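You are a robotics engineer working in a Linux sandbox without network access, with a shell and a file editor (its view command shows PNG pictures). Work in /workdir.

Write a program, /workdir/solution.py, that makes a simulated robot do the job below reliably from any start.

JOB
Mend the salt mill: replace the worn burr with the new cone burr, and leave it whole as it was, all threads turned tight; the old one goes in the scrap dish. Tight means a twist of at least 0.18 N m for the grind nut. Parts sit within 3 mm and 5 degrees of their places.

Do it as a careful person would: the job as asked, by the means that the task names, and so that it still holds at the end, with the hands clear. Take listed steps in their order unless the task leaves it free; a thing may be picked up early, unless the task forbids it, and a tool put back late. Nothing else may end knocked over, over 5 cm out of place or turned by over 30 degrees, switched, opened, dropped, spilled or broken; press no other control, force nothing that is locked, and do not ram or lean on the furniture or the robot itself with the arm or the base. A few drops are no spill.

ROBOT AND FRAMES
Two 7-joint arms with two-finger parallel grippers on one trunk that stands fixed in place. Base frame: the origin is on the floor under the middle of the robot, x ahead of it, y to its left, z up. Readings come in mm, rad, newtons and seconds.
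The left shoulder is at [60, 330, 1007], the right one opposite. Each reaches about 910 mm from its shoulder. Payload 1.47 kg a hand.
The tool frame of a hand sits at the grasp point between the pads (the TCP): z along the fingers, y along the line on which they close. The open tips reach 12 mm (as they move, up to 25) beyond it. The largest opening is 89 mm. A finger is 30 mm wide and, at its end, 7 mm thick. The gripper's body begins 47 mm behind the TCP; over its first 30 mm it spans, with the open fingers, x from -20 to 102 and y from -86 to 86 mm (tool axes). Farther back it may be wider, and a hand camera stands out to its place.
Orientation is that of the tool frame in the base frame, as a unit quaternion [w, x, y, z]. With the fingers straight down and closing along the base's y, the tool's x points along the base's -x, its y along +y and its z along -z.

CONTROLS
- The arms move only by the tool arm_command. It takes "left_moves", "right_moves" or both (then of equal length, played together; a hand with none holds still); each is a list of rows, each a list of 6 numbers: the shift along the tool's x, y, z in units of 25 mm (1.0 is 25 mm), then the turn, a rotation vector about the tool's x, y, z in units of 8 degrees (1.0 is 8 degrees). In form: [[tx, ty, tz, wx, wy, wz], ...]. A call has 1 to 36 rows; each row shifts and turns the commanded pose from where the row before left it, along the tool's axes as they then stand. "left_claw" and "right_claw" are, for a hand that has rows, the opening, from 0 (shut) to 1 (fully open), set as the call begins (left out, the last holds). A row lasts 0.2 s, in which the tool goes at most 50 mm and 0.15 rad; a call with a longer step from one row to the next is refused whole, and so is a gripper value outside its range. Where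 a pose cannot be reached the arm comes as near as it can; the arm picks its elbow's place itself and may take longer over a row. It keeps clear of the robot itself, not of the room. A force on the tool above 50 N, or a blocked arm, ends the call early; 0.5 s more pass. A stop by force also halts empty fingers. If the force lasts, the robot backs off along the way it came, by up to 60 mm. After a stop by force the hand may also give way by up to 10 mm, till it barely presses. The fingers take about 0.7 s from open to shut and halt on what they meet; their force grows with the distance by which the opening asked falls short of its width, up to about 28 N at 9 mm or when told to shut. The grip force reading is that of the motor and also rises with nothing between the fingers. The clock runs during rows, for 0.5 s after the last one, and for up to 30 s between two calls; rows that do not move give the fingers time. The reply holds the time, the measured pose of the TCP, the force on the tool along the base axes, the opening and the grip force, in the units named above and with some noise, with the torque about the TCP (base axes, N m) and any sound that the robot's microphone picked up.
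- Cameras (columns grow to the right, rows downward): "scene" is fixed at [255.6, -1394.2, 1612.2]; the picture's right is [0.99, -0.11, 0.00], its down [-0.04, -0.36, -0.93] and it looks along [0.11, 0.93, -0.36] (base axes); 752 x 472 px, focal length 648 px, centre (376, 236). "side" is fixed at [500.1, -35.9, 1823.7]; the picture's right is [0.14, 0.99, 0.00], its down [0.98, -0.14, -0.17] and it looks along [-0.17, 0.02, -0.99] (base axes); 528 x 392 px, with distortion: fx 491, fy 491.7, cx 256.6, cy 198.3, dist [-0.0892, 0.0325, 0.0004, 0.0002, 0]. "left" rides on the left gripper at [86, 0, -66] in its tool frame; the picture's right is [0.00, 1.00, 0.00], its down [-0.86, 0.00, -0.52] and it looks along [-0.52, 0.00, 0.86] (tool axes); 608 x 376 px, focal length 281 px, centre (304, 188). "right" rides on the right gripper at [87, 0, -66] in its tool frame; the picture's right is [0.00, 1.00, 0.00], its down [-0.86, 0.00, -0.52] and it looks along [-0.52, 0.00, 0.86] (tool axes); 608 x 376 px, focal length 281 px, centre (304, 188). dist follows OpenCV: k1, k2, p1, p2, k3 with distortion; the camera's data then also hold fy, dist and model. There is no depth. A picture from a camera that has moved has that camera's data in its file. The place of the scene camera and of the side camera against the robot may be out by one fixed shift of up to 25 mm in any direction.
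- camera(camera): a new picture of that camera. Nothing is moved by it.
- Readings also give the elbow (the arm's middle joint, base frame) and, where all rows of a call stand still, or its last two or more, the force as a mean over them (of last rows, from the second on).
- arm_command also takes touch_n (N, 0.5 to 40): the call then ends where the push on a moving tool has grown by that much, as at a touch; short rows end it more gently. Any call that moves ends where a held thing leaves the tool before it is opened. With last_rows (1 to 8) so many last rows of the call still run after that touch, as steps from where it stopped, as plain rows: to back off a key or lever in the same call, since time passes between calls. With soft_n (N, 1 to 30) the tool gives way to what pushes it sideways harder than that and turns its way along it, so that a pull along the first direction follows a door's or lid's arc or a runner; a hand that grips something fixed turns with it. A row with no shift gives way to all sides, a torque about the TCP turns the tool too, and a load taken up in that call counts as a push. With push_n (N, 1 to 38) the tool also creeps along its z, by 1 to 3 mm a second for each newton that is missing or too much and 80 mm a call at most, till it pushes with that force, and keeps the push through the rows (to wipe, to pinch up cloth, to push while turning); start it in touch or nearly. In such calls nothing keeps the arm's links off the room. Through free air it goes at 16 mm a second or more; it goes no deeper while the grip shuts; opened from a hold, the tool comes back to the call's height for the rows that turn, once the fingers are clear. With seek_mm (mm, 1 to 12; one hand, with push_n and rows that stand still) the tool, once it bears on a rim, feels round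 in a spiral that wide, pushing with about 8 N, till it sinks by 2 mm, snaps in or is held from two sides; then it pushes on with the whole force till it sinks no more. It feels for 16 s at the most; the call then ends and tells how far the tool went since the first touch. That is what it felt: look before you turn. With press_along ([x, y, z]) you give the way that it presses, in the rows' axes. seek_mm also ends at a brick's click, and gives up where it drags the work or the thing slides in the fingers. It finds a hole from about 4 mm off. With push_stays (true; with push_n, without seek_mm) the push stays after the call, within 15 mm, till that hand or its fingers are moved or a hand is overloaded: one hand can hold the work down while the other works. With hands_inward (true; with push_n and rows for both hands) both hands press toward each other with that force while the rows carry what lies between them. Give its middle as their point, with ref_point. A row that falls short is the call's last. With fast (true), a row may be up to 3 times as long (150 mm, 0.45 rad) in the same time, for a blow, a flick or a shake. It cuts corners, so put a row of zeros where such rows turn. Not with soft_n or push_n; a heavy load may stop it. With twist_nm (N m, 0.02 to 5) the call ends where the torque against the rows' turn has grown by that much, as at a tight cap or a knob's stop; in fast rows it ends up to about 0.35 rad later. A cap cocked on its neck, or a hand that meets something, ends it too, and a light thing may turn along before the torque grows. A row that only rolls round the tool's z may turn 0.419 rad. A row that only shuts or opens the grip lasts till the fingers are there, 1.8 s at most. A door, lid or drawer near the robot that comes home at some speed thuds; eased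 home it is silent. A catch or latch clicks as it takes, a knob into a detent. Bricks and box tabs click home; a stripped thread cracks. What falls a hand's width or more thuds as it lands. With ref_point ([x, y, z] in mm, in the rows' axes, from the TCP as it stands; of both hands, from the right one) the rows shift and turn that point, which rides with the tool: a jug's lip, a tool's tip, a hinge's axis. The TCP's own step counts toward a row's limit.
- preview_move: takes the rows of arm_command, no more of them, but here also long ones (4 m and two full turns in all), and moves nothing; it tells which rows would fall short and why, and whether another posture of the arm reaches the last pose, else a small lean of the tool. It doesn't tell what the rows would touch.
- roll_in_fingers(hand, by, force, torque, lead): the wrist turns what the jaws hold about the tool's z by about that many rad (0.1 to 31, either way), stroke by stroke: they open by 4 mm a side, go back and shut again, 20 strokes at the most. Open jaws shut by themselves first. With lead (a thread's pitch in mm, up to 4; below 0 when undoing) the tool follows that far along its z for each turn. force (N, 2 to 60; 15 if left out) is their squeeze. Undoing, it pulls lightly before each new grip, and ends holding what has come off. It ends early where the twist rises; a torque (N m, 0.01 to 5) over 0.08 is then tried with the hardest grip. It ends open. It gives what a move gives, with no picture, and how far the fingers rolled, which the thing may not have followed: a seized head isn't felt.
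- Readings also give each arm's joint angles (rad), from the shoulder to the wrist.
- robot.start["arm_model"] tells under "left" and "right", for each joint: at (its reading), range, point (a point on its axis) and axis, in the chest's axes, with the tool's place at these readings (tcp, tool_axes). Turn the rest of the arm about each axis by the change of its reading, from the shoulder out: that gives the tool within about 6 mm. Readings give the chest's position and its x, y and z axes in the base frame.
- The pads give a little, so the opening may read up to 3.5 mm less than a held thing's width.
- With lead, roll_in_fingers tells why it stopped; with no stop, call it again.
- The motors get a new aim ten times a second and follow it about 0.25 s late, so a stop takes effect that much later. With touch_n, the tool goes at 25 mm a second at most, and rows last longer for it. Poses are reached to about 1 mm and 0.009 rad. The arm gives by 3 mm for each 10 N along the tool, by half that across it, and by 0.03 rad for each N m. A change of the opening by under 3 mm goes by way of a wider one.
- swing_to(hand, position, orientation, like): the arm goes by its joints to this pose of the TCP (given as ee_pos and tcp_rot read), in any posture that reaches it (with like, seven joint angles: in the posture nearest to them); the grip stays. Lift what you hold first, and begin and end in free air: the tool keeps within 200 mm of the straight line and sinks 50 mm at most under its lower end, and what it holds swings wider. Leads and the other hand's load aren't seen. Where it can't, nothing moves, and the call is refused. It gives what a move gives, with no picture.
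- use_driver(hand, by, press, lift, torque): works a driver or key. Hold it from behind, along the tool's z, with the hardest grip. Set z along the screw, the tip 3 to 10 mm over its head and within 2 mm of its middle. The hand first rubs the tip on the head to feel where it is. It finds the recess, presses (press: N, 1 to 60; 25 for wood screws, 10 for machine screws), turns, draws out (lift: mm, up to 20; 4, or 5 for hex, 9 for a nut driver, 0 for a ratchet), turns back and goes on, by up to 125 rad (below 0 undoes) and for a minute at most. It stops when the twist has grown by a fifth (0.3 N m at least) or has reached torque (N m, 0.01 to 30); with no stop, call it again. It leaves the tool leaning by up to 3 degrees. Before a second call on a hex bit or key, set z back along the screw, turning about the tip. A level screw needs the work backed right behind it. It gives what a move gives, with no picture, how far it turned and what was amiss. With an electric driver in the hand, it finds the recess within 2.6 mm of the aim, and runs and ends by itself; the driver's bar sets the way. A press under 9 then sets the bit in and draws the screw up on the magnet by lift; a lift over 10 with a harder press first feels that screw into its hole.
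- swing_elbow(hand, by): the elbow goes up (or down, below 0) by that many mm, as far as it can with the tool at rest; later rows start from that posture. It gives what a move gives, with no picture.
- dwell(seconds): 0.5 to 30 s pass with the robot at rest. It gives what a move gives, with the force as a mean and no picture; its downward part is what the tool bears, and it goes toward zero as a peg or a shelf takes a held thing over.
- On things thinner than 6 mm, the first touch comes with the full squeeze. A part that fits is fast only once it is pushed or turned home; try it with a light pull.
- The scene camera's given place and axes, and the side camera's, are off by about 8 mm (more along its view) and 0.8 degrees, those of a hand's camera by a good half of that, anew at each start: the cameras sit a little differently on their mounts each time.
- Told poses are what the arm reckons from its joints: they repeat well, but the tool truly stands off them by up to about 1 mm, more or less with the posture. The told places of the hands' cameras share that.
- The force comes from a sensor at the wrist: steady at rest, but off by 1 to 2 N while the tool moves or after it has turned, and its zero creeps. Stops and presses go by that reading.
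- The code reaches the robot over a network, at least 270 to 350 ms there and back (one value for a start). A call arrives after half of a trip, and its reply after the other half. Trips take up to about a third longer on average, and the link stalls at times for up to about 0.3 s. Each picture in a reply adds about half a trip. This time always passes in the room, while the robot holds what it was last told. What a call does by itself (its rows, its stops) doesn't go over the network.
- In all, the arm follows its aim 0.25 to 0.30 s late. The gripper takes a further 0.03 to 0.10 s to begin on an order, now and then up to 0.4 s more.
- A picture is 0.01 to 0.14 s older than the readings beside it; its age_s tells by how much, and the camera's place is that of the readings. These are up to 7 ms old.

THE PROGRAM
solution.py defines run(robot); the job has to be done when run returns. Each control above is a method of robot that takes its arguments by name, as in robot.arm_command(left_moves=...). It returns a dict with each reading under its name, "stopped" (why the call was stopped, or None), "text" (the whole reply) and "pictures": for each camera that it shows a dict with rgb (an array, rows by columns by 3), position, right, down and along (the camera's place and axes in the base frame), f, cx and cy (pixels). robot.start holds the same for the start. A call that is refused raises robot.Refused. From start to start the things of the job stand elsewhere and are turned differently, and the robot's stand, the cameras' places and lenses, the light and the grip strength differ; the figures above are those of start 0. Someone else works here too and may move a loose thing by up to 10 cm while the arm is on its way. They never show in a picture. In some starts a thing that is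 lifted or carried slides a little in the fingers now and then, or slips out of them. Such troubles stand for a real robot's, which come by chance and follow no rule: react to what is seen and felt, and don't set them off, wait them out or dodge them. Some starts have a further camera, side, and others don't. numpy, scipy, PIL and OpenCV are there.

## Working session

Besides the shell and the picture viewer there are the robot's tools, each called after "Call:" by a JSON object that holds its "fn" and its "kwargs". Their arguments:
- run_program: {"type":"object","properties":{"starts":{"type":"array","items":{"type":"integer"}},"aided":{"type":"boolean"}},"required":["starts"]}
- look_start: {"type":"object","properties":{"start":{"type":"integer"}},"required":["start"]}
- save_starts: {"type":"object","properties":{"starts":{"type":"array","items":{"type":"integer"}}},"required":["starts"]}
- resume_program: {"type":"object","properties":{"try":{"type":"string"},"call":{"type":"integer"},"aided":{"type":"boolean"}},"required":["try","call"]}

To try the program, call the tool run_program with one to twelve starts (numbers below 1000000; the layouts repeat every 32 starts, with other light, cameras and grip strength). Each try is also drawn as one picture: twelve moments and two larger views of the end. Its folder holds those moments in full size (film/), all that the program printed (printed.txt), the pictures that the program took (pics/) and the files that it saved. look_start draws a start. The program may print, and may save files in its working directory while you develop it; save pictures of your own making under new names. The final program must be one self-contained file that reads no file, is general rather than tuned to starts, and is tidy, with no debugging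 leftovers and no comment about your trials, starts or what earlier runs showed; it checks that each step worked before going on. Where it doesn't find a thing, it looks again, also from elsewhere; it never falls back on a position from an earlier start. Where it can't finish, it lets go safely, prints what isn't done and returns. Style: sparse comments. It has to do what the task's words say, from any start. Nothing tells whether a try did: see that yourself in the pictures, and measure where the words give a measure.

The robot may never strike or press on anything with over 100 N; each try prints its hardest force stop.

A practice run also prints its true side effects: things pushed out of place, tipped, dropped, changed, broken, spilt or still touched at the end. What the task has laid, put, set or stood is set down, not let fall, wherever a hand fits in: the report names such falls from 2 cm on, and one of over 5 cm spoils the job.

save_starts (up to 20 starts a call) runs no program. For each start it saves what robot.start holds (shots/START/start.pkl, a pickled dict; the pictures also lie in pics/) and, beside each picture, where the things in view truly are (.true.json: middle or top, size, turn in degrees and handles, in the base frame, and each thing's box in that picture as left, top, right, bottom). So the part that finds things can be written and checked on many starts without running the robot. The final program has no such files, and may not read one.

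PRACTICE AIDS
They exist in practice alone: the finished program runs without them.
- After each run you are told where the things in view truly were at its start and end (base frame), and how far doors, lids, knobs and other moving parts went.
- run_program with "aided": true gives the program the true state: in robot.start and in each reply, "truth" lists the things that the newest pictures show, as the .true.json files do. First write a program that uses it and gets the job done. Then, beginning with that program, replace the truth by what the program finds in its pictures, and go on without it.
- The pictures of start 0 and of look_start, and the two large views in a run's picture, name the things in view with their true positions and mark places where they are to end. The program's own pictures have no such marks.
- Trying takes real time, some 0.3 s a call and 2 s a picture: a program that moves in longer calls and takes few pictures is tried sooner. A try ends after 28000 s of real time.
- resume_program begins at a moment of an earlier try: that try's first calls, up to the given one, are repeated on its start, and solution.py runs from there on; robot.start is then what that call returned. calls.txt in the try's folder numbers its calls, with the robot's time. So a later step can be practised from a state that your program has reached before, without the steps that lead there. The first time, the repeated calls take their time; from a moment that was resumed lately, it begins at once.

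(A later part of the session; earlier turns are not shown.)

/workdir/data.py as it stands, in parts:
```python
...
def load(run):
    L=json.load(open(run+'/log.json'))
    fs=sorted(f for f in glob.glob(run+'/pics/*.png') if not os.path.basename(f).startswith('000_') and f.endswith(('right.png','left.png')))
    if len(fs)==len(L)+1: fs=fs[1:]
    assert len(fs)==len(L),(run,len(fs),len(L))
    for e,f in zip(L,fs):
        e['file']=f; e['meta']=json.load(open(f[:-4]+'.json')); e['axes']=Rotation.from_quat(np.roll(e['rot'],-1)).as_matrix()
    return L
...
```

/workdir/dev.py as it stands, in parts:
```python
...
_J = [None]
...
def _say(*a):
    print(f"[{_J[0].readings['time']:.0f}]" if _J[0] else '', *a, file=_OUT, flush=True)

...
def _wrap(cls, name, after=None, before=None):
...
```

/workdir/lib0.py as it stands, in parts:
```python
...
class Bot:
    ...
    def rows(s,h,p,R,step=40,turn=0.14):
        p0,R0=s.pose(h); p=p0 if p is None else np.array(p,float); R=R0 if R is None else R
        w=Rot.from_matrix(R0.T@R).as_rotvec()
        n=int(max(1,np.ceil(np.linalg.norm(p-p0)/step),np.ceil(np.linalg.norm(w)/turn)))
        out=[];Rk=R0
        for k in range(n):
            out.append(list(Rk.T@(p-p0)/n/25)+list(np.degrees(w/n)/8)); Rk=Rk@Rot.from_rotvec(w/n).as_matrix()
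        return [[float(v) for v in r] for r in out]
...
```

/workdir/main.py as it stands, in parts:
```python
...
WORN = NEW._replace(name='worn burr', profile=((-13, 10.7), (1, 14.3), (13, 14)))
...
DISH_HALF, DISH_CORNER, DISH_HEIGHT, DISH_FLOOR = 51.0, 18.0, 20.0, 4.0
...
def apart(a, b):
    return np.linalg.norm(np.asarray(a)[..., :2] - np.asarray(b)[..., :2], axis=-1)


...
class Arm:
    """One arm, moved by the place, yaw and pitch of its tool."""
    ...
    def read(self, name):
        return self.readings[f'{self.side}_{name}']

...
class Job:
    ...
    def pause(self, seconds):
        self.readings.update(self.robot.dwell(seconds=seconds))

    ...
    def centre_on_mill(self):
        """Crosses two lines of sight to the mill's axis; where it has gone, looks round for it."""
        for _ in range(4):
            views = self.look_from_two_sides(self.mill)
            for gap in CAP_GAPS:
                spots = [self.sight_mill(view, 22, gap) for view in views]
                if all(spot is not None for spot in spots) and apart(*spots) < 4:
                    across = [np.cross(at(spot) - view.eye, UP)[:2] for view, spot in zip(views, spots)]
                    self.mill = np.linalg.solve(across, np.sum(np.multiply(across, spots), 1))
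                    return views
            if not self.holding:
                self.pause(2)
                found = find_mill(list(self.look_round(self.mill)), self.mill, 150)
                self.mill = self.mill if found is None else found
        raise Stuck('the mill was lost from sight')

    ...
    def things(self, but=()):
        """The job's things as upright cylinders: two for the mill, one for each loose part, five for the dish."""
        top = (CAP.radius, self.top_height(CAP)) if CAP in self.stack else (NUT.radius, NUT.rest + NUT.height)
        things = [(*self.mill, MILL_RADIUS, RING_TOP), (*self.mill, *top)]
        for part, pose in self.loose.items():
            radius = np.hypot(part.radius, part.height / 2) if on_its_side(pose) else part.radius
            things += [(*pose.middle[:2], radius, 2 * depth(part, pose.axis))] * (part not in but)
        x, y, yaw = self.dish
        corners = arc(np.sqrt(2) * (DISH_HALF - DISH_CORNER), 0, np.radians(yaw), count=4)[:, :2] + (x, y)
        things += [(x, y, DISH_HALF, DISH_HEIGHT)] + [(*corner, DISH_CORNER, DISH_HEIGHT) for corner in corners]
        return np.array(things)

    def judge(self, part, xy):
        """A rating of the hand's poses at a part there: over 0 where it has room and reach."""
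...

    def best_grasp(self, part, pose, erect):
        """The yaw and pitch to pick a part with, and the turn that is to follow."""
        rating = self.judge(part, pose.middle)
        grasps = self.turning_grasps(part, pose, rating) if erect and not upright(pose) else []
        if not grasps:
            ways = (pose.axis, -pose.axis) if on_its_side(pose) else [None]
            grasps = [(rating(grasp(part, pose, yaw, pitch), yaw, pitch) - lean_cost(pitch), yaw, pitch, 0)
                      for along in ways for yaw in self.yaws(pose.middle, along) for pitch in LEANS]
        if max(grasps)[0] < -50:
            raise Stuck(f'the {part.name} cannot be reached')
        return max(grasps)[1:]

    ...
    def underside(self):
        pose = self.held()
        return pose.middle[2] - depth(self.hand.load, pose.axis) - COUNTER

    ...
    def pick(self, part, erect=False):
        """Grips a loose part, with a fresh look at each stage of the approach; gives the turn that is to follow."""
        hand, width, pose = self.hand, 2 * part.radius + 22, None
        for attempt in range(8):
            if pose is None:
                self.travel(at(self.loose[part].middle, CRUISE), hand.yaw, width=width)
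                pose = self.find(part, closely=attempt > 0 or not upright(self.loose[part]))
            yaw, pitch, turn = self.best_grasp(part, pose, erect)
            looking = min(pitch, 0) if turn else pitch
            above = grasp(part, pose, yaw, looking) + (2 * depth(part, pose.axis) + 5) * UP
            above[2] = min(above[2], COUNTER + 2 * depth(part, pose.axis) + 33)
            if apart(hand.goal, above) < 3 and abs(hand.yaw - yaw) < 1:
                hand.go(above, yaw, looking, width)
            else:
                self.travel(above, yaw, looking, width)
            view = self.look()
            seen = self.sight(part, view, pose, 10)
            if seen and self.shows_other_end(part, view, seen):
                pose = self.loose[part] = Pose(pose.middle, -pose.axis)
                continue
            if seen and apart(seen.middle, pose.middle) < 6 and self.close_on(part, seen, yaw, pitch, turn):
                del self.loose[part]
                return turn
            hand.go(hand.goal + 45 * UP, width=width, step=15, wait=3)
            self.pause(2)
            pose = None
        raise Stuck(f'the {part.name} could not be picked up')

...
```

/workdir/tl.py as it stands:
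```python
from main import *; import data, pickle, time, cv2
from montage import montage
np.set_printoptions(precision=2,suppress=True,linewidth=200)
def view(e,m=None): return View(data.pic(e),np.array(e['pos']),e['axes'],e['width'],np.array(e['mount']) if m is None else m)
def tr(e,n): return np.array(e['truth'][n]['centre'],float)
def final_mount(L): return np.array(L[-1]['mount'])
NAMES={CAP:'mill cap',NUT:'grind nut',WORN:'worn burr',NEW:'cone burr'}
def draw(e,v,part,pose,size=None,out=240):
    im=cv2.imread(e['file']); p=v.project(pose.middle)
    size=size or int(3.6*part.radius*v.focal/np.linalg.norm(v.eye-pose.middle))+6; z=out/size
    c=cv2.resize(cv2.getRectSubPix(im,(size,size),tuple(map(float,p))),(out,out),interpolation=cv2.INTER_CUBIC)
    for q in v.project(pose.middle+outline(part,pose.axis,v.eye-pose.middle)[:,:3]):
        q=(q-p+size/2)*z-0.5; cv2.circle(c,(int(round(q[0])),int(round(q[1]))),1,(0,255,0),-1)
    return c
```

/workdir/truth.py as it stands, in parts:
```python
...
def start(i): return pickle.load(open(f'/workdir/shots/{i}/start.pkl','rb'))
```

View /workdir/runs/052_start120/film.png

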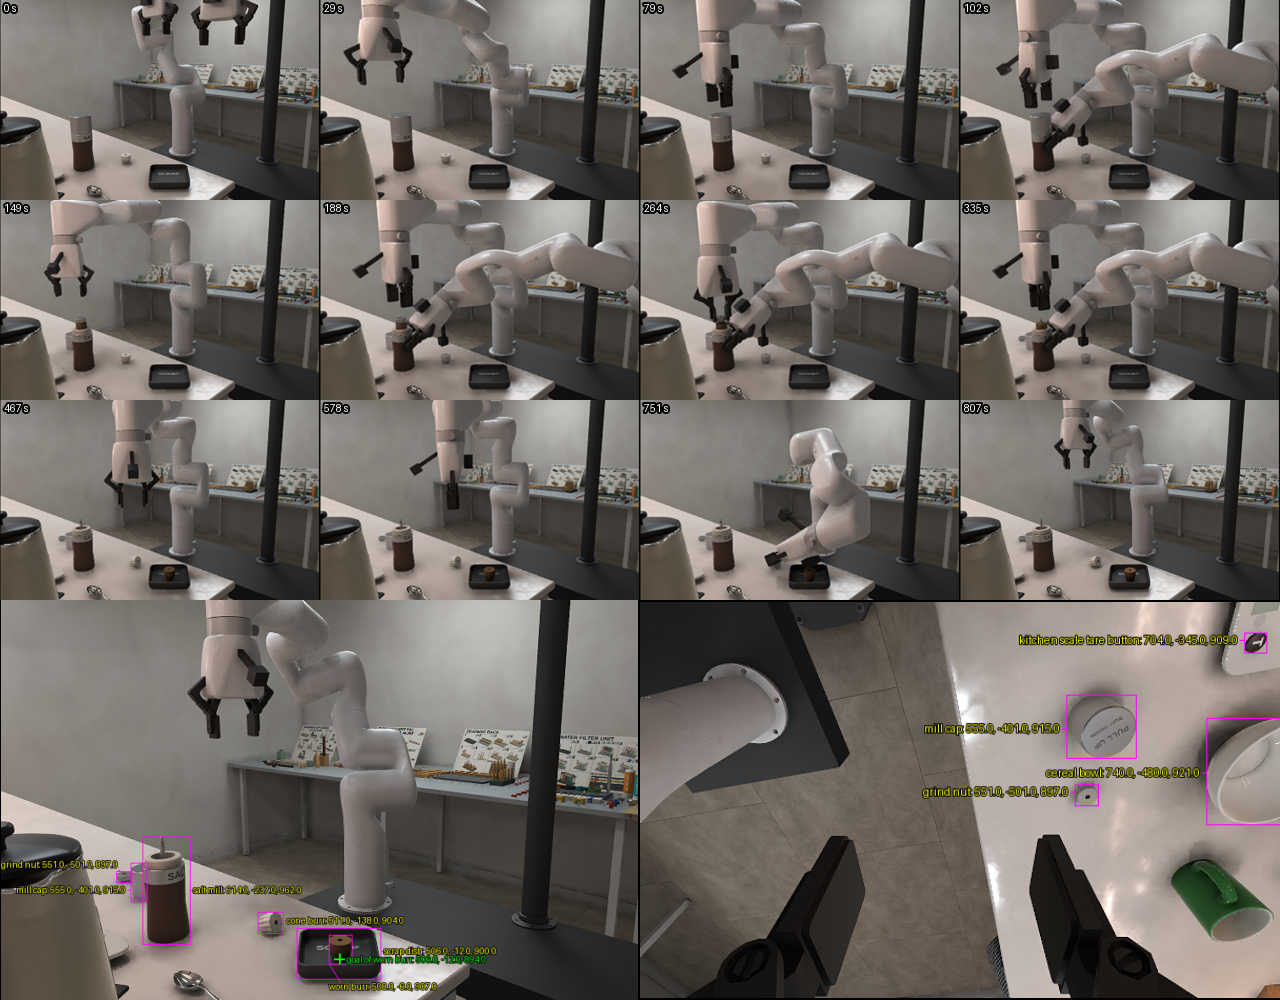

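View /workdir/runs/052_start122/film.png

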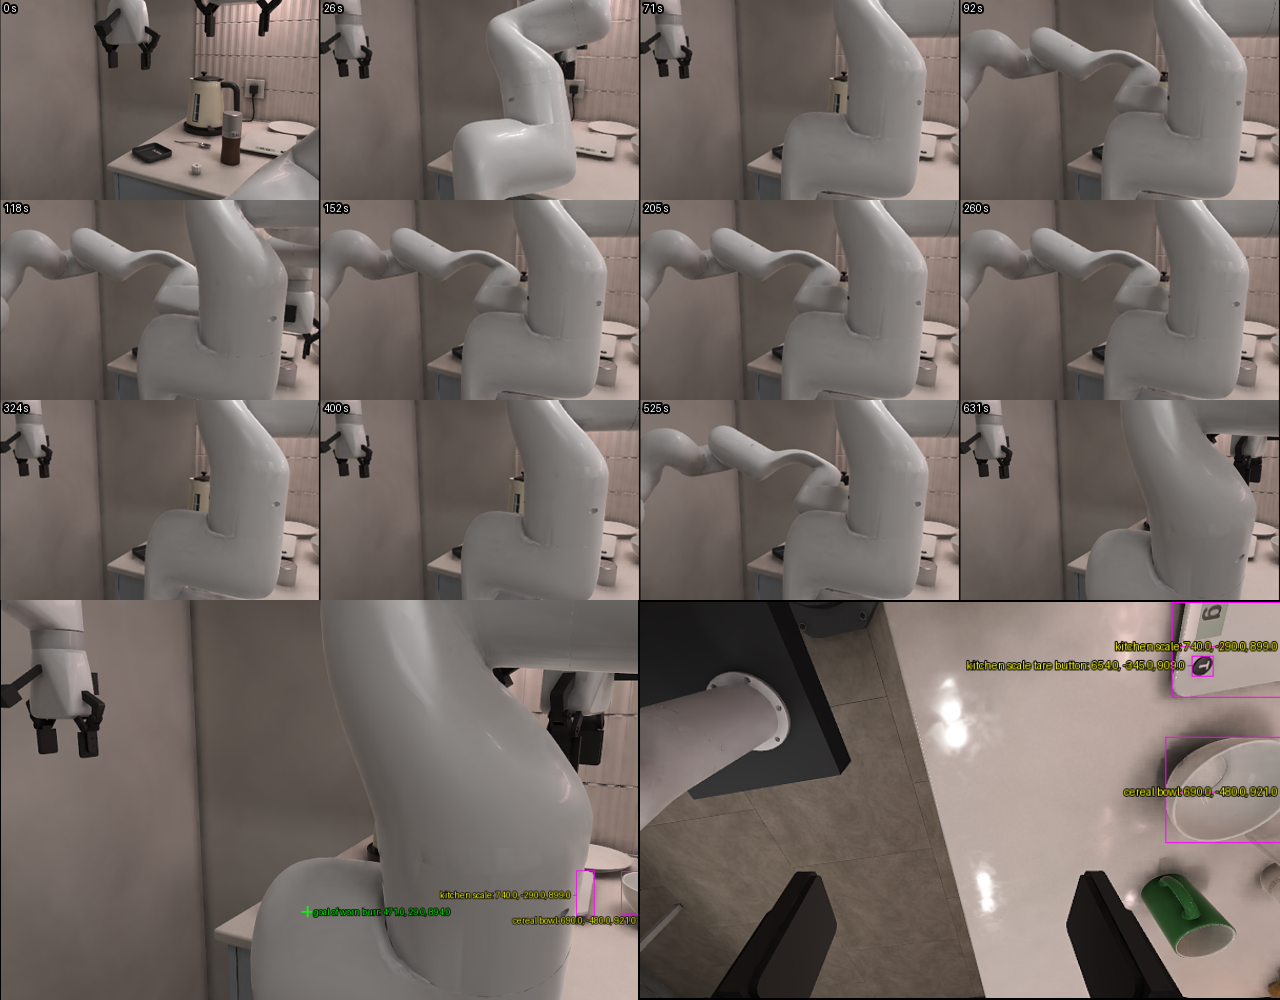

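```bash
cd /workdir && cat cams.py; cat ul.py | head -40; ls runs/052_start122/pics | head -100 | tr '\n' ' '; echo; ls runs/052_start120/pics | grep png | tr '\n' ' '; ls runs/052_start120
```

```text
import json,glob,os,sys
import numpy as np
def cams(run):
    d=f'/workdir/runs/{run}/'
    calls=[l.split() for l in open(d+'calls.txt') if l[0].isdigit()]
    cs=[c for c in calls if c[-1]=='camera']
    fs=sorted(glob.glob(d+'pics/*_right.json'))[1:]
    out=[]
    for c,f in zip(cs,fs):
        j=json.load(open(f)); p=np.array(j['position']);F=np.array([j['right'],j['down'],j['along']])
        y=F[0]; z=-0.5171*F[1]+0.856*F[2]; z/=np.linalg.norm(z); x=np.cross(y,z)
        out.append(dict(call=int(c[0]),time=float(c[1]),file=f[:-5]+'.png',tcp=p-87*x+66*z,axes=np.array([x,y,z]).T,meta=j))
    return out
if __name__=='__main__':
    for e in cams(sys.argv[1])[-int(sys.argv[2]):]:
        y,z=e['axes'].T[1:]
        print(e['call'],os.path.basename(e['file'])[:3],np.round(e['tcp']-[0,0,890]).astype(int),round(np.degrees(np.arctan2(-y[0],y[1]))),round(np.degrees(np.arccos(min(1,-z[2])))),end=' | ')
from tl import *
from cams import cams
def uview(e,mount,width=0):
    pic=dict(e['meta']); pic['rgb']=cv2.imread(e['file'])[...,::-1].copy()
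    return View(pic,e['tcp'],e['axes'],width,mount)
def umount(C,mill):
    mount=np.zeros(6); top=at(mill,155); rim=arc(CAP.profile[-1][1],count=48); new=[];px=[]
    for e in C[3:9]:
        v=uview(e,mount,89); spot,score=v.fit_in_depth(rim,top,36,np.arange(-12,13,4))
        if score>SURE: new.append(v); px.append(v.project(spot))
    for _ in range(2):
        mount[:],top,mis=calibrate(new,px,top); px=[v.project(v.fit(rim,top,3)[0]) for v in new]
    return mount
000_left.json 000_left.png 000_right.json 000_right.png 000_scene.json 000_scene.png 000_side.json 000_side.png 004_right.json 004_right.png 006_right.json 006_right.png 009_right.json 009_right.png 011_right.json 011_right.png 014_right.json 014_right.png 017_right.json 017_right.png 021_right.json 021_right.png 025_right.json 025_right.png 030_right.json 030_right.png 034_right.json 034_right.png 040_right.json 040_right.png 042_right.json 042_right.png 049_right.json 049_right.png 055_right.json 055_right.png 059_right.json 059_right.png 061_right.json 061_right.png 062_right.json 062_right.png 078_right.json 078_right.png 081_right.json 081_right.png 147_right.json 147_right.png 149_right.json 149_right.png 164_right.json 164_right.png 170_right.json 170_right.png 173_right.json 173_right.png 175_right.json 175_right.png 178_right.json 178_right.png 181_right.json 181_right.png 184_right.json 184_right.png 189_right.json 189_right.png 191_right.json 191_right.png 194_right.json 194_right.png 206_right.json 206_right.png 208_right.json 208_right.png 210_right.json 210_right.png 212_right.json 212_right.png 215_right.json 215_right.png 217_right.json 217_right.png 221_right.json 221_right.png 223_right.json 223_right.png 225_right.json 225_right.png 227_right.json 227_right.png 236_right.json 236_right.png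 241_right.json 241_right.png 243_right.json 243_right.png 249_right.json 249_right.png 251_right.json 251_right.png 
000_left.png 000_right.png 000_scene.png 000_side.png 004_right.png 006_right.png 009_right.png 011_right.png 014_right.png 017_right.png 021_right.png 025_right.png 030_right.png 034_right.png 040_right.png 042_right.png 049_right.png 055_right.png 059_right.png 061_right.png 062_right.png 085_right.png 088_right.png 092_right.png 097_right.png 103_right.png 106_right.png 112_right.png 117_right.png 121_right.png 123_right.png 187_right.png 189_right.png 202_right.png 207_right.png 210_right.png 213_right.png 216_right.png 218_right.png 221_right.png 227_right.png 229_right.png 235_right.png 237_right.png 240_right.png 242_right.png 246_right.png 250_right.png 254_right.png 256_right.png 260_right.png 264_right.png 268_right.png 270_right.png 273_right.png 275_right.png 279_right.png 284_right.png 288_right.png 295_right.png 298_right.png 302_right.png 306_right.png 310_right.png 318_right.png 320_right.png 324_right.png 328_right.png 333_right.png 340_right.png 342_right.png 347_right.png 351_right.png 355_right.png 362_right.png 365_right.png 369_right.png 373_right.png 377_right.png 385_right.png 387_right.png 391_right.png 395_right.png 399_right.png 407_right.png 409_right.png 413_right.png 417_right.png 421_right.png 429_right.png 431_right.png 435_right.png 439_right.png 443_right.png calls.txt
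film
film.png
pics
printed.txt
solution.py
```

```bash
cd /workdir && python cams.py 052 120 2>&1 | tail -90; python cams.py 052 122 2>&1 | sed -n 15,45p
```

```text
Traceback (most recent call last):
  File "/workdir/cams.py", line 15, in <module>
    for e in cams(sys.argv[1])[-int(sys.argv[2]):]:
             ~~~~^^^^^^^^^^^^^
  File "/workdir/cams.py", line 5, in cams
    calls=[l.split() for l in open(d+'calls.txt') if l[0].isdigit()]
                              ~~~~^^^^^^^^^^^^^^^
FileNotFoundError: [Errno 2] No such file or directory: '/workdir/runs/052/calls.txt'
```

```bash
cd /workdir && python cams.py 052_start120 100; echo; echo; python cams.py 052_start122 60 | cut -c1-1800
```

```text
3 004 [451 100 249] 0 0 | 5 006 [ 449 -100  249] 0 0 | 7 009 [ 451 -300  249] -20 0 | 9 011 [ 450 -500  249] -49 0 | 11 014 [ 605 -222  223] -95 0 | 14 017 [ 647 -257  190] -95 0 | 17 021 [ 594 -160  254] 172 0 | 20 025 [ 603 -242  185] 172 0 | 24 030 [ 650 -235  195] 85 0 | 27 034 [ 560 -277  249] 85 0 | 31 040 [ 613 -238  195] 127 0 | 33 042 [ 613 -238  196] -143 0 | 38 049 [ 613 -238  196] 172 0 | 43 055 [ 613 -238  196] 172 0 | 46 059 [ 613 -238  196] -143 0 | 48 061 [ 613 -237  196] 127 0 | 49 062 [ 613 -237  196] 127 0 | 67 085 [ 552 -398  196] 127 0 | 69 088 [ 551 -398  195] -143 0 | 73 092 [ 553 -400  105] -143 0 | 77 097 [ 554 -400  106] 127 0 | 82 103 [ 612 -236  196] 127 0 | 84 106 [ 612 -237  196] -143 0 | 89 112 [ 613 -237  196] 172 0 | 94 117 [ 613 -237  196] 172 0 | 97 121 [ 613 -238  196] -143 0 | 99 123 [ 613 -237  196] 127 0 | 154 187 [ 613 -235  196] 127 0 | 156 189 [ 613 -237  197] -143 0 | 167 202 [504 -11  83] 176 0 | 172 207 [505 -11  88] 176 0 | 175 210 [ 613 -237  195] -143 0 | 177 213 [ 613 -236  195] 127 0 | 180 216 [ 515 -172  196] -136 0 | 182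 218 [ 515 -172  195] -46 0 | 185 221 [ 515 -172   59] -171 0 | 190 227 [ 514 -171   40] -171 0 | 192 229 [ 514 -171   40] -171 0 | 198 235 [ 542 -189  196] -139 0 | 200 237 [ 542 -190  196] -49 0 | 202 240 [ 684 -216  196] -118 2 | 204 242 [ 684 -215  196] 152 3 | 208 246 [ 692 -235   98] 139 0 | 212 250 [ 692 -236   99] -132 0 | 215 254 [ 515 -129  195] -143 0 | 217 256 [ 515 -129  195] 127 0 | 221 260 [ 510 -138   78] 142 0 | 225 264 [ 510 -138   79] -128 0 | 228 268 [ 613 -236  195] -143 0 | 230 270 [ 613 -236  196] 127 0 | 233 273 [ 510 -138  195] 127 0 | 235 275 [ 510 -138  195] -143 0 | 239 279 [ 509 -137   78] -129 0 | 243 284 [ 510 -138   79] 142 0 | 247 288 [ 508 -119   60] 96 60 | 254 295 [ 510 -136  196] 127 0 | 256 298 [ 510 -138  196] -143 0 | 260 302 [ 510 -138   79] -129 0 | 264 306 [ 509 -137   79] 142 0 | 268 310 [ 509 -120   59] 96 60 | 275 318 [ 511 -137  196] 127 0 | 277 320 [ 510 -138  196] -143 0 | 281 324 [ 510 -139   78] -128 0 | 285 328 [ 511 -137   79] 141 0 | 289 333 [ 508 -120   59] 97 60 | 296 340 [ 509 -137  196] 127 0 | 298 342 [ 510 -138  196] -143 0 | 302 347 [ 509 -138   79] -129 0 | 306 351 [ 510 -137   79] 141 0 | 310 355 [ 508 -121   59] 97 60 | 317 362 [ 511 -137  196] 127 0 | 319 365 [ 510 -138  196] -143 0 | 323 369 [ 510 -138   79] -129 0 | 327 373 [ 510 -137   79] 142 0 | 331 377 [ 508 -121   59] 96 60 | 338 385 [ 510 -136  195] 127 0 | 340 387 [ 510 -138  195] -143 0 | 344 391 [ 509 -138   79] -128 0 | 348 395 [ 510 -137   79] 142 0 | 352 399 [ 508 -120   59] 96 60 | 359 407 [ 510 -137  196] 127 0 | 361 409 [ 509 -137  196] -143 0 | 365 413 [ 509 -138   79] -129 0 | 369 417 [ 509 -137   79] 142 0 | 373 421 [ 508 -119   59] 96 60 | 380 429 [ 510 -137  196] 127 0 | 382 431 [ 510 -137  196] -143 0 | 386 435 [ 510 -138   79] -129 0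 | 390 439 [ 509 -137   78] 142 0 | 394 443 [ 509 -120   59] 97 60 | 

7 009 [ 451 -300  249] -21 0 | 9 011 [ 451 -501  251] -48 0 | 11 014 [ 546 -190  225] -95 0 | 14 017 [ 587 -224  189] -95 0 | 17 021 [ 535 -127  255] 172 0 | 20 025 [ 543 -209  185] 172 0 | 24 030 [ 590 -203  195] 85 0 | 27 034 [ 500 -246  250] 85 0 | 31 040 [ 543 -204  195] 127 0 | 33 042 [ 542 -206  197] -143 0 | 38 049 [ 542 -205  195] 172 0 | 43 055 [ 542 -205  195] 172 0 | 46 059 [ 542 -205  195] -143 0 | 48 061 [ 542 -205  196] 127 0 | 49 062 [ 542 -205  196] 127 0 | 61 078 [ 544 -206  196] -143 0 | 63 081 [ 544 -205  195] 127 0 | 118 147 [ 543 -205  196] 127 0 | 120 149 [ 543 -206  196] -143 0 | 133 164 [468  30  84] 171 0 | 138 170 [469  30  89] 172 0 | 141 173 [ 541 -205  195] 127 0 | 143 175 [ 542 -206  195] -143 0 | 146 178 [ 418 -144  195] -143 0 | 148 181 [ 419 -143  196] 127 0 | 151 184 [ 419 -145   58] -173 0 | 156 189 [ 420 -145   39] -173 0 | 158 191 [ 420 -145   39] -173 0 | 160 194 [ 541 -206  205] 172 0 | 171 206 [ 542 -206  196] -143 0 | 173 208 [ 542 -205  195] 127 0 | 175 210 [ 542 -206  195] 127 0 | 177 212 [ 543 -206  196] -143 0 | 180 215 [ 490 -460  196] -143 0 | 182 217 [ 489 -460  196] 127 0 | 185 221 [ 488 -459   46] 133 0 | 187 223 [ 489 -459   28] 133 0 | 189 225 [ 489 -459   28] 133 0 | 191 227 [ 542 -206  204] 172 0 | 199 236 [ 542 -206  165] 172 0 | 204 241 [ 542 -205  196] 127 0 | 206 243 [ 542 -207  196] -143 0 | 211 249 [ 542 -207  195] -143 0 | 213 251 [ 542 -207  196] 127 0 | 218 256 [ 542 -207  196] 172 0 | 221 259 [ 542 -207  196] 172 0 | 224 263 [ 542 -207  196] -143 0 | 226 265 [ 542 -206  196] 127 0 | 285 329 [ 541 -207  196] -143 0 | 287 331 [ 542 -206  196] 127 0 | 293 337 [ 541 -206  196] 127 0 | 295 339 [ 541 -207  196] -143 0 | 298 342 [ 490 -361  196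] -143 0 | 300 344 [ 489 -360  196] 127 0 | 303 348 [ 489 -360   83] 17
```

```bash
cd /workdir && python - <<'E'
import cv2,numpy as np
def sheet(fs,out,cols=3):
    ims=[]
    for f in fs:
        im=cv2.imread(f); cv2.putText(im,f.split('start')[1][:3]+' '+f.split('/')[-1][:3],(5,20),0,0.7,(0,255,255),2); ims.append(im)
    while len(ims)%cols: ims.append(0*ims[0])
    cv2.imwrite(out,np.vstack([np.hstack(ims[i:i+cols]) for i in range(0,len(ims),cols)]))
a='runs/052_start120/pics/%03d_right.png'
sheet(['runs/052_start122/pics/170_right.png']+[a%i for i in (229,235,260,264,279,284,288,310)],'/tmp/s1.png')
E
```

```text
(no output)
```

View /tmp/s1.png

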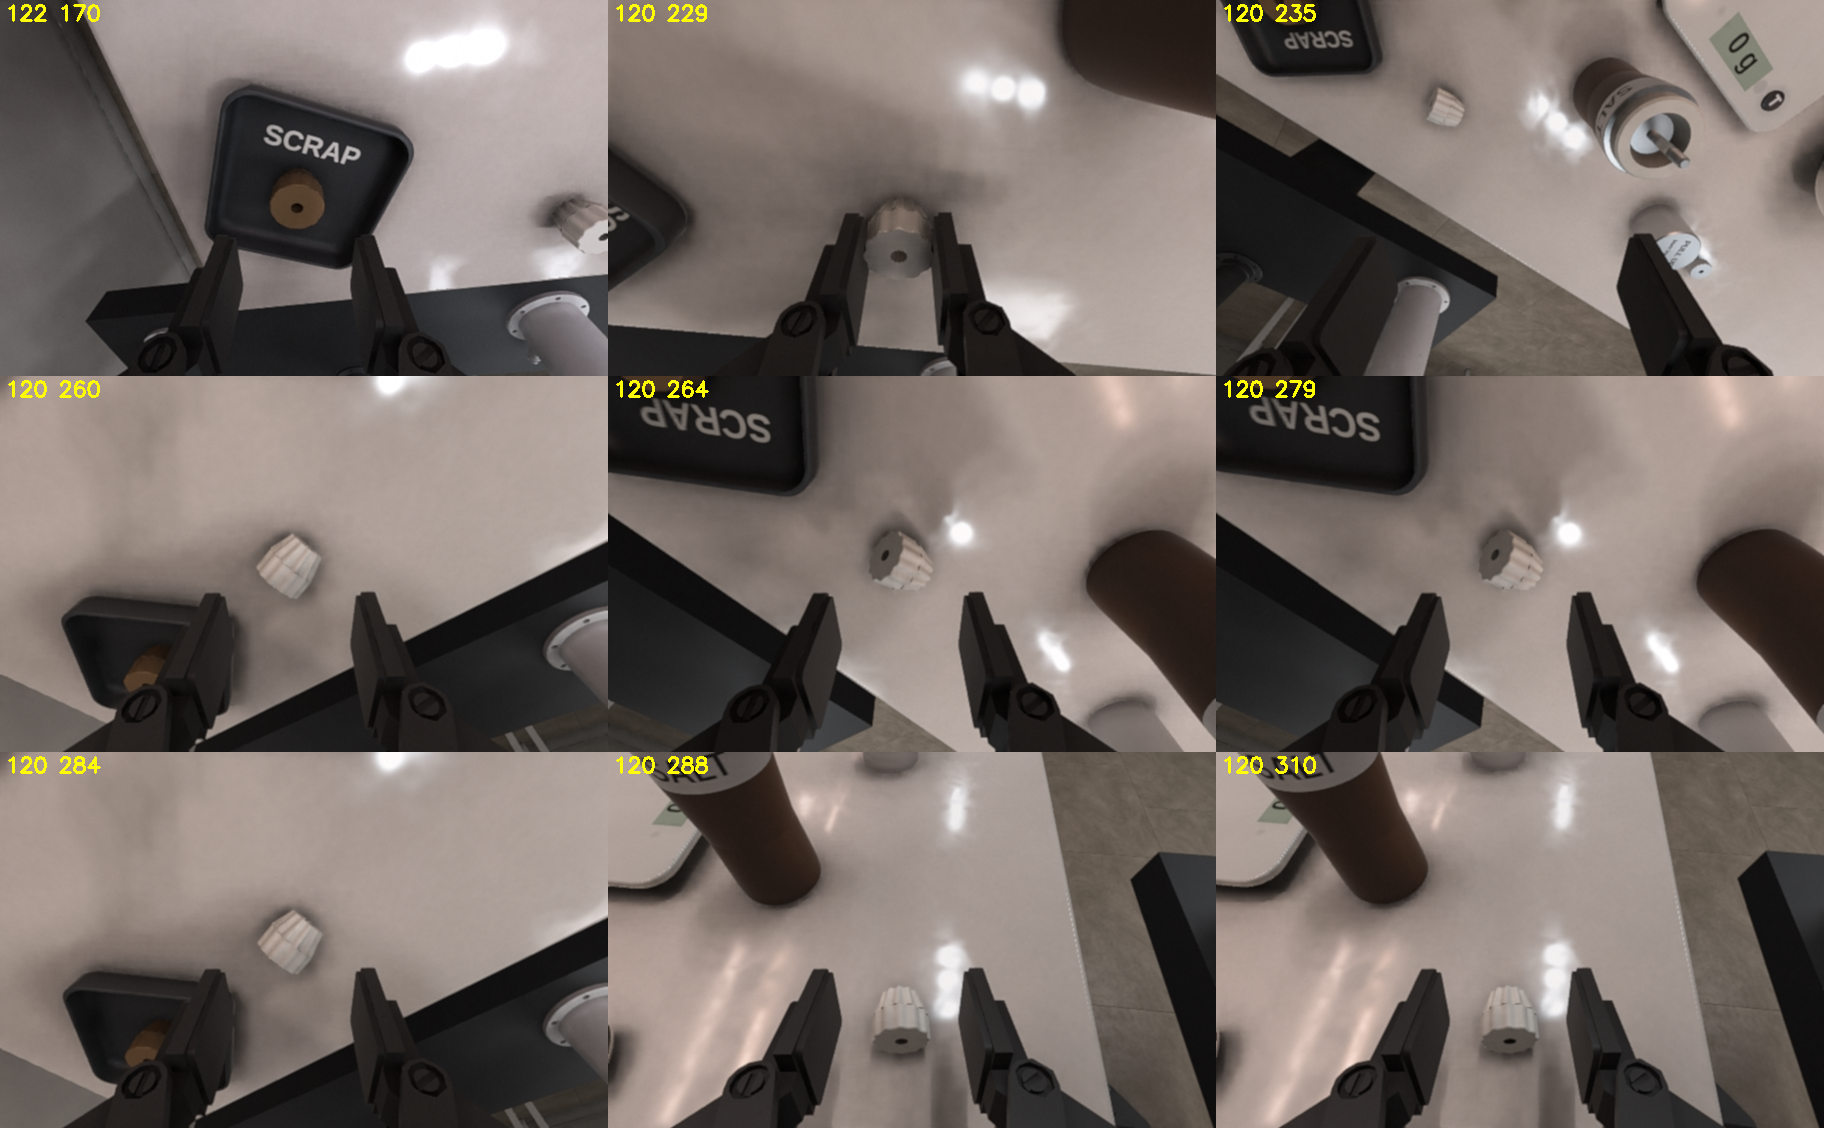

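```bash
cd /workdir && cat > solution.py <<'E'
import numpy as np
def run(robot):
    s=robot.start
    print(s['stopped']); print(s['text'][:1500])
    r=robot.dwell(seconds=1)
    print(r['text'][:900])
    robot.camera(camera='scene')
E
```

```text
(no output)
```

Call:
{"fn": "resume_program", "kwargs": {"try": "052_start120", "call": 248}}

```text
start 120: the program ran to its end; ended at 508 s after 2 calls; force stops 0; side effects: sm worn is still touched; picture: runs/053_start120/film.png
truly, at the start (base frame, mm): salt mill middle [614.0, -238.0, 962.0], turned -166.0 degrees; cone burr middle [516.0, -172.0, 903.0], turned -97.0 degrees; mill cap middle [614.0, -238.0, 1020.0], turned -166.0 degrees; scrap top [506.0, -12.0, 894.0], turned 133.0 degrees; scrap dish middle [506.0, -12.0, 900.0], turned 133.0 degrees
truly, at the end (base frame, mm): salt mill middle [614.0, -237.0, 962.0], turned -165.0 degrees; cone burr middle [511.0, -138.0, 904.0], turned -123.0 degrees; grind nut middle [551.0, -501.0, 897.0], turned 149.0 degrees; mill cap middle [555.0, -401.0, 915.0], turned -153.0 degrees; worn burr middle [506.0, -10.0, 907.0], turned -162.0 degrees; scrap top [506.0, -12.0, 894.0], turned 133.0 degrees; scrap dish middle [506.0, -12.0, 900.0], turned 133.0 degrees; teaspoon middle [670.0, -50.0, 897.0], turned -90.0 degrees; kettle switch middle [763.0, -87.0, 928.0], turned to 0.0 degrees (shut 0.0, open 14.0); kitchen scale tare button middle [704.0, -345.0, 909.0], slid to -0.0 (shut 0.0, open 2.0); kitchen scale middle [790.0, -290.0, 899.0], turned -90.0 degrees; kettle middle [860.0, -63.0, 1004.0], turned -90.0 degrees; kettle base middle [860.0, -32.0, 901.0], turned -90.0 degrees; kettle lid middle [861.0, -35.0,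 1105.0], turned to -0.0 degrees (shut 0.0, open 82.0); store cupboard door middle [443.0, -100.0, 519.0], turned to 0.0 degrees (shut 0.0, open 100.0); cereal bowl middle [740.0, -480.0, 921.0], turned -90.0 degrees
truly, parts that move: kettle switch turns from 0 (shut) to 14 (open) degrees: 0 at the start, 0 to 0 on the way, 0 at the end; kettle lid turns from 0 (shut) to 82 (open) degrees: -0 at the start, -0 to -0 on the way, -0 at the end; kitchen scale tare button slides from 0 (shut) to 2 (open) mm: -0 at the start, -0 to -0 on the way, -0 at the end; cutlery drawer slides from 0 (shut) to 420 (open) mm: 0 at the start, 0 to 0 on the way, 0 at the end; cloth drawer slides from 0 (shut) to 420 (open) mm: 0 at the start, 0 to 0 on the way, 0 at the end; store cupboard door turns from 0 (shut) to 100 (open) degrees: 0 at the start, 0 to 0 on the way, 0 at the end
stopped in row 7 (right hand): the force on the tool changed by as much as was asked; the commanded pose now lies on the row's line, as far along as the tool got
time: 505.5
left_ee_pos: [330.8, 380.2, 1150.2]
left_tcp_rot: [-0.001, 0.001, 1.0, 0.0]
left_contact_force: [-0.3, 0.0, 0.1]
left_ft_torque: [0.03, -0.04, 0.0]
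left_grip_width: 88.8
left_gripper_force: 0.1
left_joint angles: [0.649, -0.756, -0.459, 2.047, -0.314, 1.785, -2.908]
left_elbow: [-58.9, 449.0, 1253.0]
right_ee_pos: [508.6, -120.3, 926.2]
right_tcp_rot: [0.332, 0.648, -0.577, 0.37]
right_contact_force: [-0.4, -0.2, 0.9]
right_ft_torque: [0.08, 0.0, 0.04]
right_grip_width: 50.9
right_gripper_force: 0.2
right_joint angles: [0.86, 0.609, -0.084, 1.531, -0.714, 1.74, 2.388]
right_elbow: [201.0, -173.2, 1218.0]
right joints allow a turn about the tool's z of: [0.698, -5.585]
chest position: [-0.1, -0.0, 1006.9]
chest axes: [[1.0, 0.0, 0.0], [0.0, 1.0, 0.0], [0.0, 0.0, 1.0]]
stopped in row 7 (right hand): the force on the tool changed by as much as was asked; the commanded pose now lies on the row's line, as far along as the tool got
time: 507.4
left_ee_pos: [330.8, 380.2, 1150.2]
left_tcp_rot: [-0.001, 0.001, 1.0, 0.0]
left_contact_force: [-0.3, -0.2, 0.1]
left_mean force: [-0.34, -0.17, 0.12]
left_ft_torque: [0.05, -0.02, 0.0]
left_grip_width: 88.8
left_gripper_force: 0.0
left_joint angles: [0.649, -0.756, -0.459, 2.047, -0.314, 1.785, -2.908]
left_elbow: [-58.9, 449.0, 1253.0]
right_ee_pos: [508.7, -120.2, 926.3]
right_tcp_rot: [0.332, 0.648, -0.577, 0.37]
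right_contact_force: [-0.5, -0.2, 0.8]
right_mean force: [-0.6, -0.19, 0.98]
right_ft_torque: [0.06, -0.03, 0.05]
right_grip_width: 50.9
right_gripper_force: 0.0
right_joint angles: [0.86, 0.609, -0.084, 1.531, -0.716, 1.742, 2.388]
right_elbow: [201.0, -173.2, 1217.0]
chest position: [-0.1, -0.0, 1006.9]
chest axes: [[1.0, 0.0, 0.0], [0.0, 1.0, 0.0], [0.0, 0.0, 1.0]]
```

```bash
cd /workdir && python - <<'E'
s=open('main.py').read()
def sub(old,new):
    global s
    assert s.count(old)==1,old
    s=s.replace(old,new)
sub('''        """The job's things as upright cylinders: two for the mill, one for each loose part, five for the dish."""
''','''        """The job's things as upright cylinders: two for the mill, one for each loose part, the rest for the dish."""
''')
sub('''[(*corner, DISH_CORNER, DISH_HEIGHT) for corner in corners]
''','''[(*corner, DISH_CORNER, DISH_HEIGHT) for corner in corners]
        if WORN not in (*self.stack, *self.loose, self.hand.load):
            things.append((x, y, DISH_HALF - WORN.radius, DISH_FLOOR + 2 * WORN.radius))
''')
sub('''    def best_grasp(self, part, pose, erect):
        """The yaw and pitch to pick a part with, and the turn that is to follow."""
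        rating = self.judge(part, pose.middle)
''','''    def best_grasp(self, part, pose, erect, failed):
        """The yaw and pitch to pick a part with, and the turn that is to follow; those that have failed come last."""
        judge = self.judge(part, pose.middle)

        def rating(tcp, yaw, pitch):
            tried = any(abs(yaw - way[0]) < 20 and pitch == way[1] for way in failed)
            return min(judge(tcp, yaw, pitch), 0 if tried else np.inf)

''')
sub('''        hand, width, pose = self.hand, 2 * part.radius + 22, None
''','''        hand, width, pose, failed = self.hand, 2 * part.radius + 22, None, []
''')
sub('''self.best_grasp(part, pose, erect)''','''self.best_grasp(part, pose, erect, failed)''')
sub('''            self.pause(2)
            pose = None
''','''            self.pause(2)
            failed.append((yaw, pitch))
            pose = None
''')
open('main.py','w').write(s)
E
awk 'length>120' main.py | wc -l; grep -n "best_grasp" dev.py inject.py droptest.py; cat inject.py | head -70; cat droptest.py; sed -n 1,200p dev.py | cut -c1-200
```

```text
0
dev.py:90:_wrap(Job, 'best_grasp', lambda j, r, p, *a: _say('  angles', p.name, np.array(r)))

# practice only: let each part fall once on the shaft and once from over the mill
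_done = set()
def _drop(where):
    def before(j, *a):
        p = j.hand.load
        if p and (where, p) not in _done and apart(j.hand.pos, j.mill) < 10:
            _done.add((where, p))
            if where == 'over' and _rng.random() < 0.35: return
            _say('DROP', where, p.name, round(j.underside()))
            j.hand.grip(2 * p.radius + 5)
    return before
_wrap(Job, 'carry', before=_drop('off'))
_wrap(Job, 'check_grip', before=_drop('over'))
_run2 = run
def run(robot):
    global _rng
    _rng = np.random.default_rng(int(abs(robot.start['left_ee_pos'][0] * 10)))
    _run2(robot)

def run(robot):
    job = Job(_Robot(robot)); h = job.hand
    rng = np.random.default_rng(int(abs(robot.start['left_ee_pos'][0] * 10)))
    job.do(job.survey); job.do(job.remove_cap); job.do(job.remove_nut)
    res = []
    def trial(part):
        job.fetch(part)
        home = h.pos
        job.travel(at(home, job.cruise), WORK_YAW)
        way = (home - at(job.mill))[:2]; far = np.linalg.norm(way)
        d = rng.choice([part.radius + 22, part.radius + 45, 0.6 * far + 30, far])
        h.go(at(job.mill + way / far * (d + 25), job.cruise))
        _say('DROP', part.name, round(d), 'call', job.robot.n)
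        t0 = job.readings['time']
        try:
            h.go(at(job.mill + way / far * (d - 10), job.cruise), width=2 * part.radius + 4, step=10)
        except Dropped:
            job.recover()
        _say('LIES', part.name, _top(part), _tilt(part))
        tilt = _tilt(part)[0]
        job.do(lambda: (job.fetch(part), job.park(part)))
        res.append(f"{part.name[0]}{tilt}:{job.readings['time'] - t0:.0f}s" + ('' if _tilt(part)[0] < 5 else ' BAD'))
    parts = [NEW, NUT, CAP]
    for k in range(3):
        for part in list(parts):
            if job.readings['time'] > 1700: break
            try:
                trial(part)
            except (Stuck, Dropped, robot.Refused) as e:
                _T.pop(_NAMES[part], None)
                if h.load: h.load = None; h.grip(80)
                job.travel(at((400, -350), 280), -100)
                job.robot.camera(camera='scene'); job.look()
                res.append(f"FAIL {part.name} '{e}' at {job.readings['time']:.0f} true {_top(part)} {_tilt(part)}")
                _say(res[-1]); parts.remove(part); job.loose.pop(part, None)
    print(' '.join(res))
    job.withdraw()


# ---- practice logger ----
import json as _json, functools as _ft, traceback as _tb
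_T, _LOG, _OUT = {}, [], open('dev.txt', 'w')
_NAMES = {CAP: 'mill cap', NUT: 'grind nut', WORN: 'worn burr', NEW: 'cone burr'}
_J = [None]
np.set_printoptions(precision=1, suppress=True, linewidth=200)

def _say(*a):
    print(f"[{_J[0].readings['time']:.0f}]" if _J[0] else '', *a, file=_OUT, flush=True)

def _top(part):
    o = _T.get(_NAMES[part])
    return None if o is None else np.array(o['centre'], float)

class _Robot:
    def __init__(s, r):
        s._r, s.start, s.Refused, s.rel, s.n = r, r.start, r.Refused, None, 0
        s.note(r.start)
    def note(s, r):
        t = r.get('truth') or []
        j = _J[0]
        for o in (t.get('things', []) if isinstance(t, dict) else t):
            old = _T.get(o['name']); _T[o['name']] = o
            if 'centre' not in o or not j: continue
            if j.hand.load and o['name'] == _NAMES[j.hand.load] and 'right_ee_pos' in r:
                ax = Rotation.from_quat(np.roll(r['right_tcp_rot'], -1)).as_matrix()
                rel = ax.T @ (np.array(o['centre']) - r['right_ee_pos'])
                if s.rel is not None and s.rel[0] == o['name'] and np.abs(rel - s.rel[1]).max() > 2.2:
                    _say('SLID', o['name'], s.rel[1], rel, 'tilt', o['tilt'], 'tcp', r['right_ee_pos']); s.rel = None
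                if s.rel is None or s.rel[0] != o['name']: s.rel = (o['name'], rel)
            elif old and np.linalg.norm(np.array(o['centre'][:2]) - old['centre'][:2]) > 4 and o['name'] in (*_NAMES.values(), 'salt mill', 'scrap dish'):
                _say('MOVED', o['name'], old['centre'], o['centre'], 'tilt', o['tilt'])
        if j and not j.hand.load: s.rel = None
        if r.get('heard'): _say('heard', r['heard'])
        st = r.get('stopped')
        if st and 'changed by' not in st and 'torque grew' not in st: _say('STOP', st[:160])
        return r
    def __getattr__(s, k):
        def f(**kw):
            s.n += 1
            try: return s.note(getattr(s._r, k)(**kw))
            except s.Refused as e:
                _say('REFUSED', k, str(e)[:200]); raise
        return f

def _wrap(cls, name, after=None, before=None):
    fn = getattr(cls, name)
    @_ft.wraps(fn)
    def w(self, *a, **k):
        if before: before(self, *a)
        r = fn(self, *a, **k)
        if after: after(self, r, *a)
        return r
    setattr(cls, name, w)

def _err(xy, name):
    return (np.array(xy[:2]) - _T[name]['centre'][:2]) if name in _T else np.array(xy[:2])

def _look(j, v):
    st = [f.name for f in _tb.extract_stack() if f.name not in ('w', '_look', 'do', 'run', '<lambda>', '_run')][-3:]
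    _LOG.append(dict(tag='/'.join(st), cam='right', call=j.robot.n, time=j.readings['time'], pos=j.readings['right_ee_pos'], rot=j.readings['right_tcp_rot'], width=j.readings['right_grip_width'],
                     held=j.hand.load and j.hand.load.name, mount=list(j.mount), mill=None if j.mill is None else list(j.mill), truth={n: o for n, o in _T.items() if n in (*_NAMES.values(), 'salt mill
    _json.dump(_LOG, open('log.json', 'w'))

def _inhand(j):
    t = _top(j.hand.load)
    return (j.hand.load.name, 'in_hand', j.in_hand.middle, j.in_hand.axis, 'true', None if t is None else j.hand.axes.T @ (t - j.hand.pos), _tilt(j.hand.load))
def _tilt(p): return _T.get(_NAMES[p], {}).get('tilt'), _T.get(_NAMES[p], {}).get('yaw')
def _pose(p, r): return (p.name, None, 'true', _top(p), _tilt(p)) if r is None else (p.name, r.middle, r.axis, 'err', _err(r.middle, _NAMES[p]), _tilt(p))

_wrap(Job, '__init__', lambda j, r, *a: _J.__setitem__(0, j))
_wrap(Job, 'look', _look)
_wrap(Job, 'calibrate', lambda j, r, *a: _say('calib', r, j.mount[:3], np.degrees(j.mount[3:]), _err(j.mill, 'salt mill')))
_wrap(Job, 'survey', lambda j, r: _say('survey dish', _err(j.dish, 'scrap dish'), 'burr', _err(j.loose[NEW].middle, 'cone burr'), 'clutter', len(j.clutter)))
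_wrap(Job, 'centre_on_mill', lambda j, r: _say('  mill', _err(j.mill, 'salt mill'), 'tilt', _T.get('salt mill', {}).get('tilt')))
_wrap(Job, 'hold_mill', lambda j, r: _say('held', j.holder.read('grip_width'), round(j.holder.yaw), j.holder.read('contact_force')))
_wrap(Job, 'height_on_mill', lambda j, r, p: _say('  height', p.name, r, None if _top(p) is None else _top(p)[2] - 890 + p.height / 2))
_wrap(Job, 'examine', lambda j, r, p, xy, *a: _say('  examine', np.array(xy[:2]), *_pose(p, r)))
_wrap(Job, 'shows_other_end', lambda j, r, p, v, q: r and _say('  OTHER END', *_pose(p, q)))
_rec = recognise
def recognise(views, part, xy, half, axes):
    r = _rec(views, part, xy, half, axes)
    if len(axes) > 2: _say('    recognise', round(views[0].eye[2] - 890), round(r[1], 2), *_pose(part, r[0]))
    return r
_wrap(Arm, 'square_elbow', lambda a, r: _say('  elbow', a.read('joint angles')))
_wrap(Job, 'close_on', lambda j, r, p, *a: r or _say('  NOT TAKEN', j.hand.read('grip_width'), j.hand.pos))
_wrap(Job, 'turn_over', lambda j, r, p, t: _say('TURNED', *_pose(p, j.loose[p]), 'call', j.robot.n))
_wrap(Job, 'best_grasp', lambda j, r, p, *a: _say('  angles', p.name, np.array(r)))
_wrap(Job, 'pick', lambda j, r, p, *a: _say('picked', *_inhand(j)))
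_wrap(Job, 'check_grip', lambda j, r: _say('  grip', *_inhand(j)))
_wrap(Job, 'park', lambda j, r, p: _say('parked', p.name, *_pose(p, j.loose[p])))
_wrap(Job, 'let_go', before=lambda j, p: j.hand.load and _say('  let go', p.name, round(j.underside(), 1), j.hand.read('contact_force')))
_wrap(Job, 'locate_dish', lambda j, r: _say('  dish', _err(j.dish, 'scrap dish')))
_wrap(Job, 'twist_home', lambda j, r: _say('twist', round(r, 2), round(j.hand.yaw), _T.get('grind nut', {}).get('centre')))
_wrap(Job, 'stroke', lambda j, r, t, s, **k: r['stopped'] and _say('  stroke stop', round(t, 1), round(j.hand.yaw), j.hand.read('ft_torque')))
_wrap(Job, 'recover', lambda j, r: _say('RECOVER', [p.name for p in j.stack], {p.name: v.middle for p, v in j.loose.items()}))
_wrap(Job, 'do', before=lambda j, s: _say('STEP', s.__name__, 'call', j.robot.n))
_wrap(Arm, 'comes_loose', lambda a, r, *x: _say('  loose', r, round(_J[0].undone, 1)))
_wrap(Arm, 'push', lambda a, r, f, *x: a.load and _say('  push', f, 'from', _B[0], 'to', round(_J[0].underside(), 1), a.read('contact_force'), 'true off', None if _top(a.load) is None or 'salt mill' n
      before=lambda a, *x: a.load and _B.__setitem__(0, round(_J[0].underside(), 1)))
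_B = [0]
def _go(a, r, *x):
    if not r['stopped'] and np.linalg.norm(a.pos - a.goal) > 4: _say('  short', a.side, a.goal, a.pos, round(a.yaw), round(a.pitch), a.read('joint angles'))
_wrap(Arm, 'go', _go)
_run = run
def run(robot):
    _run(_Robot(robot))
    _say('END', {n: (_T[n]['centre'], _T[n]['yaw'], _T[n]['tilt']) for n in ('salt mill', 'mill cap', 'worn burr') if n in _T})
```

```bash
cd /workdir && cp main.py main_v10.py && cat > slip.py <<'E'

# practice only: open the fingers at a random moment of a carry
_plan, _step, _send, _drops = {}, [0], Arm.send, []
_wrap(Job, 'do', before=lambda j, s: _step.__setitem__(0, _step[0] + 1))
def _slipping(self, rows, width=None, **options):
    j = _J[0]
    if _rng is not None and self.side == 'right' and self.load and self.load not in j.stack and not options and len(rows) > 2:
        key = (self.load, _step[0])
        if key not in _plan:
            _plan[key] = int(_rng.integers(1, 16)) if _rng.random() < 0.55 else 10 ** 6
        left = _plan[key]
        _plan[key] = left - len(rows)
        if left < len(rows):
            _plan[key] = 10 ** 6
            if left: _send(self, rows[:left])
            _say('DROP', self.load.name, 'h', round(j.underside()), 'from mill', round(apart(self.pos, j.mill)), 'call', j.robot.n)
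            _drops.append(f'{self.load.name[:3]}{round(j.underside())}/{round(apart(self.pos, j.mill))}')
            return _send(self, rows[left:][:2], 2 * self.load.radius + 5)
    return _send(self, rows, width, **options)
Arm.send = _slipping
_run2 = run
def run(robot):
    global _rng
    x = abs(robot.start['left_ee_pos'][0])
    _rng = None if abs(x - _PLAIN) < 0.05 else np.random.default_rng(int(x * 10) + _SEED)
    _run2(robot)
    print(*_drops)
E
head -3 runs/052_start120/calls.txt; python - <<'E'
import json
j=json.load(open('/workdir/runs/052_start120/pics/000_left.json')); print(j)
E
cat main.py dev.py > solution.py
```

```text
1 2.9 s arm_command
2 7.4 s arm_command
3 7.8 s camera
{'position': [301.1, 54.9, 1301.3], 'right': [0.0021, 1.0, 0.0013], 'down': [0.8572, -0.0025, 0.515], 'along': [0.515, 0.0001, -0.8572], 'f': 280.8, 'cx': 304.0, 'cy': 188.0, 'age_s': 0.032}
```

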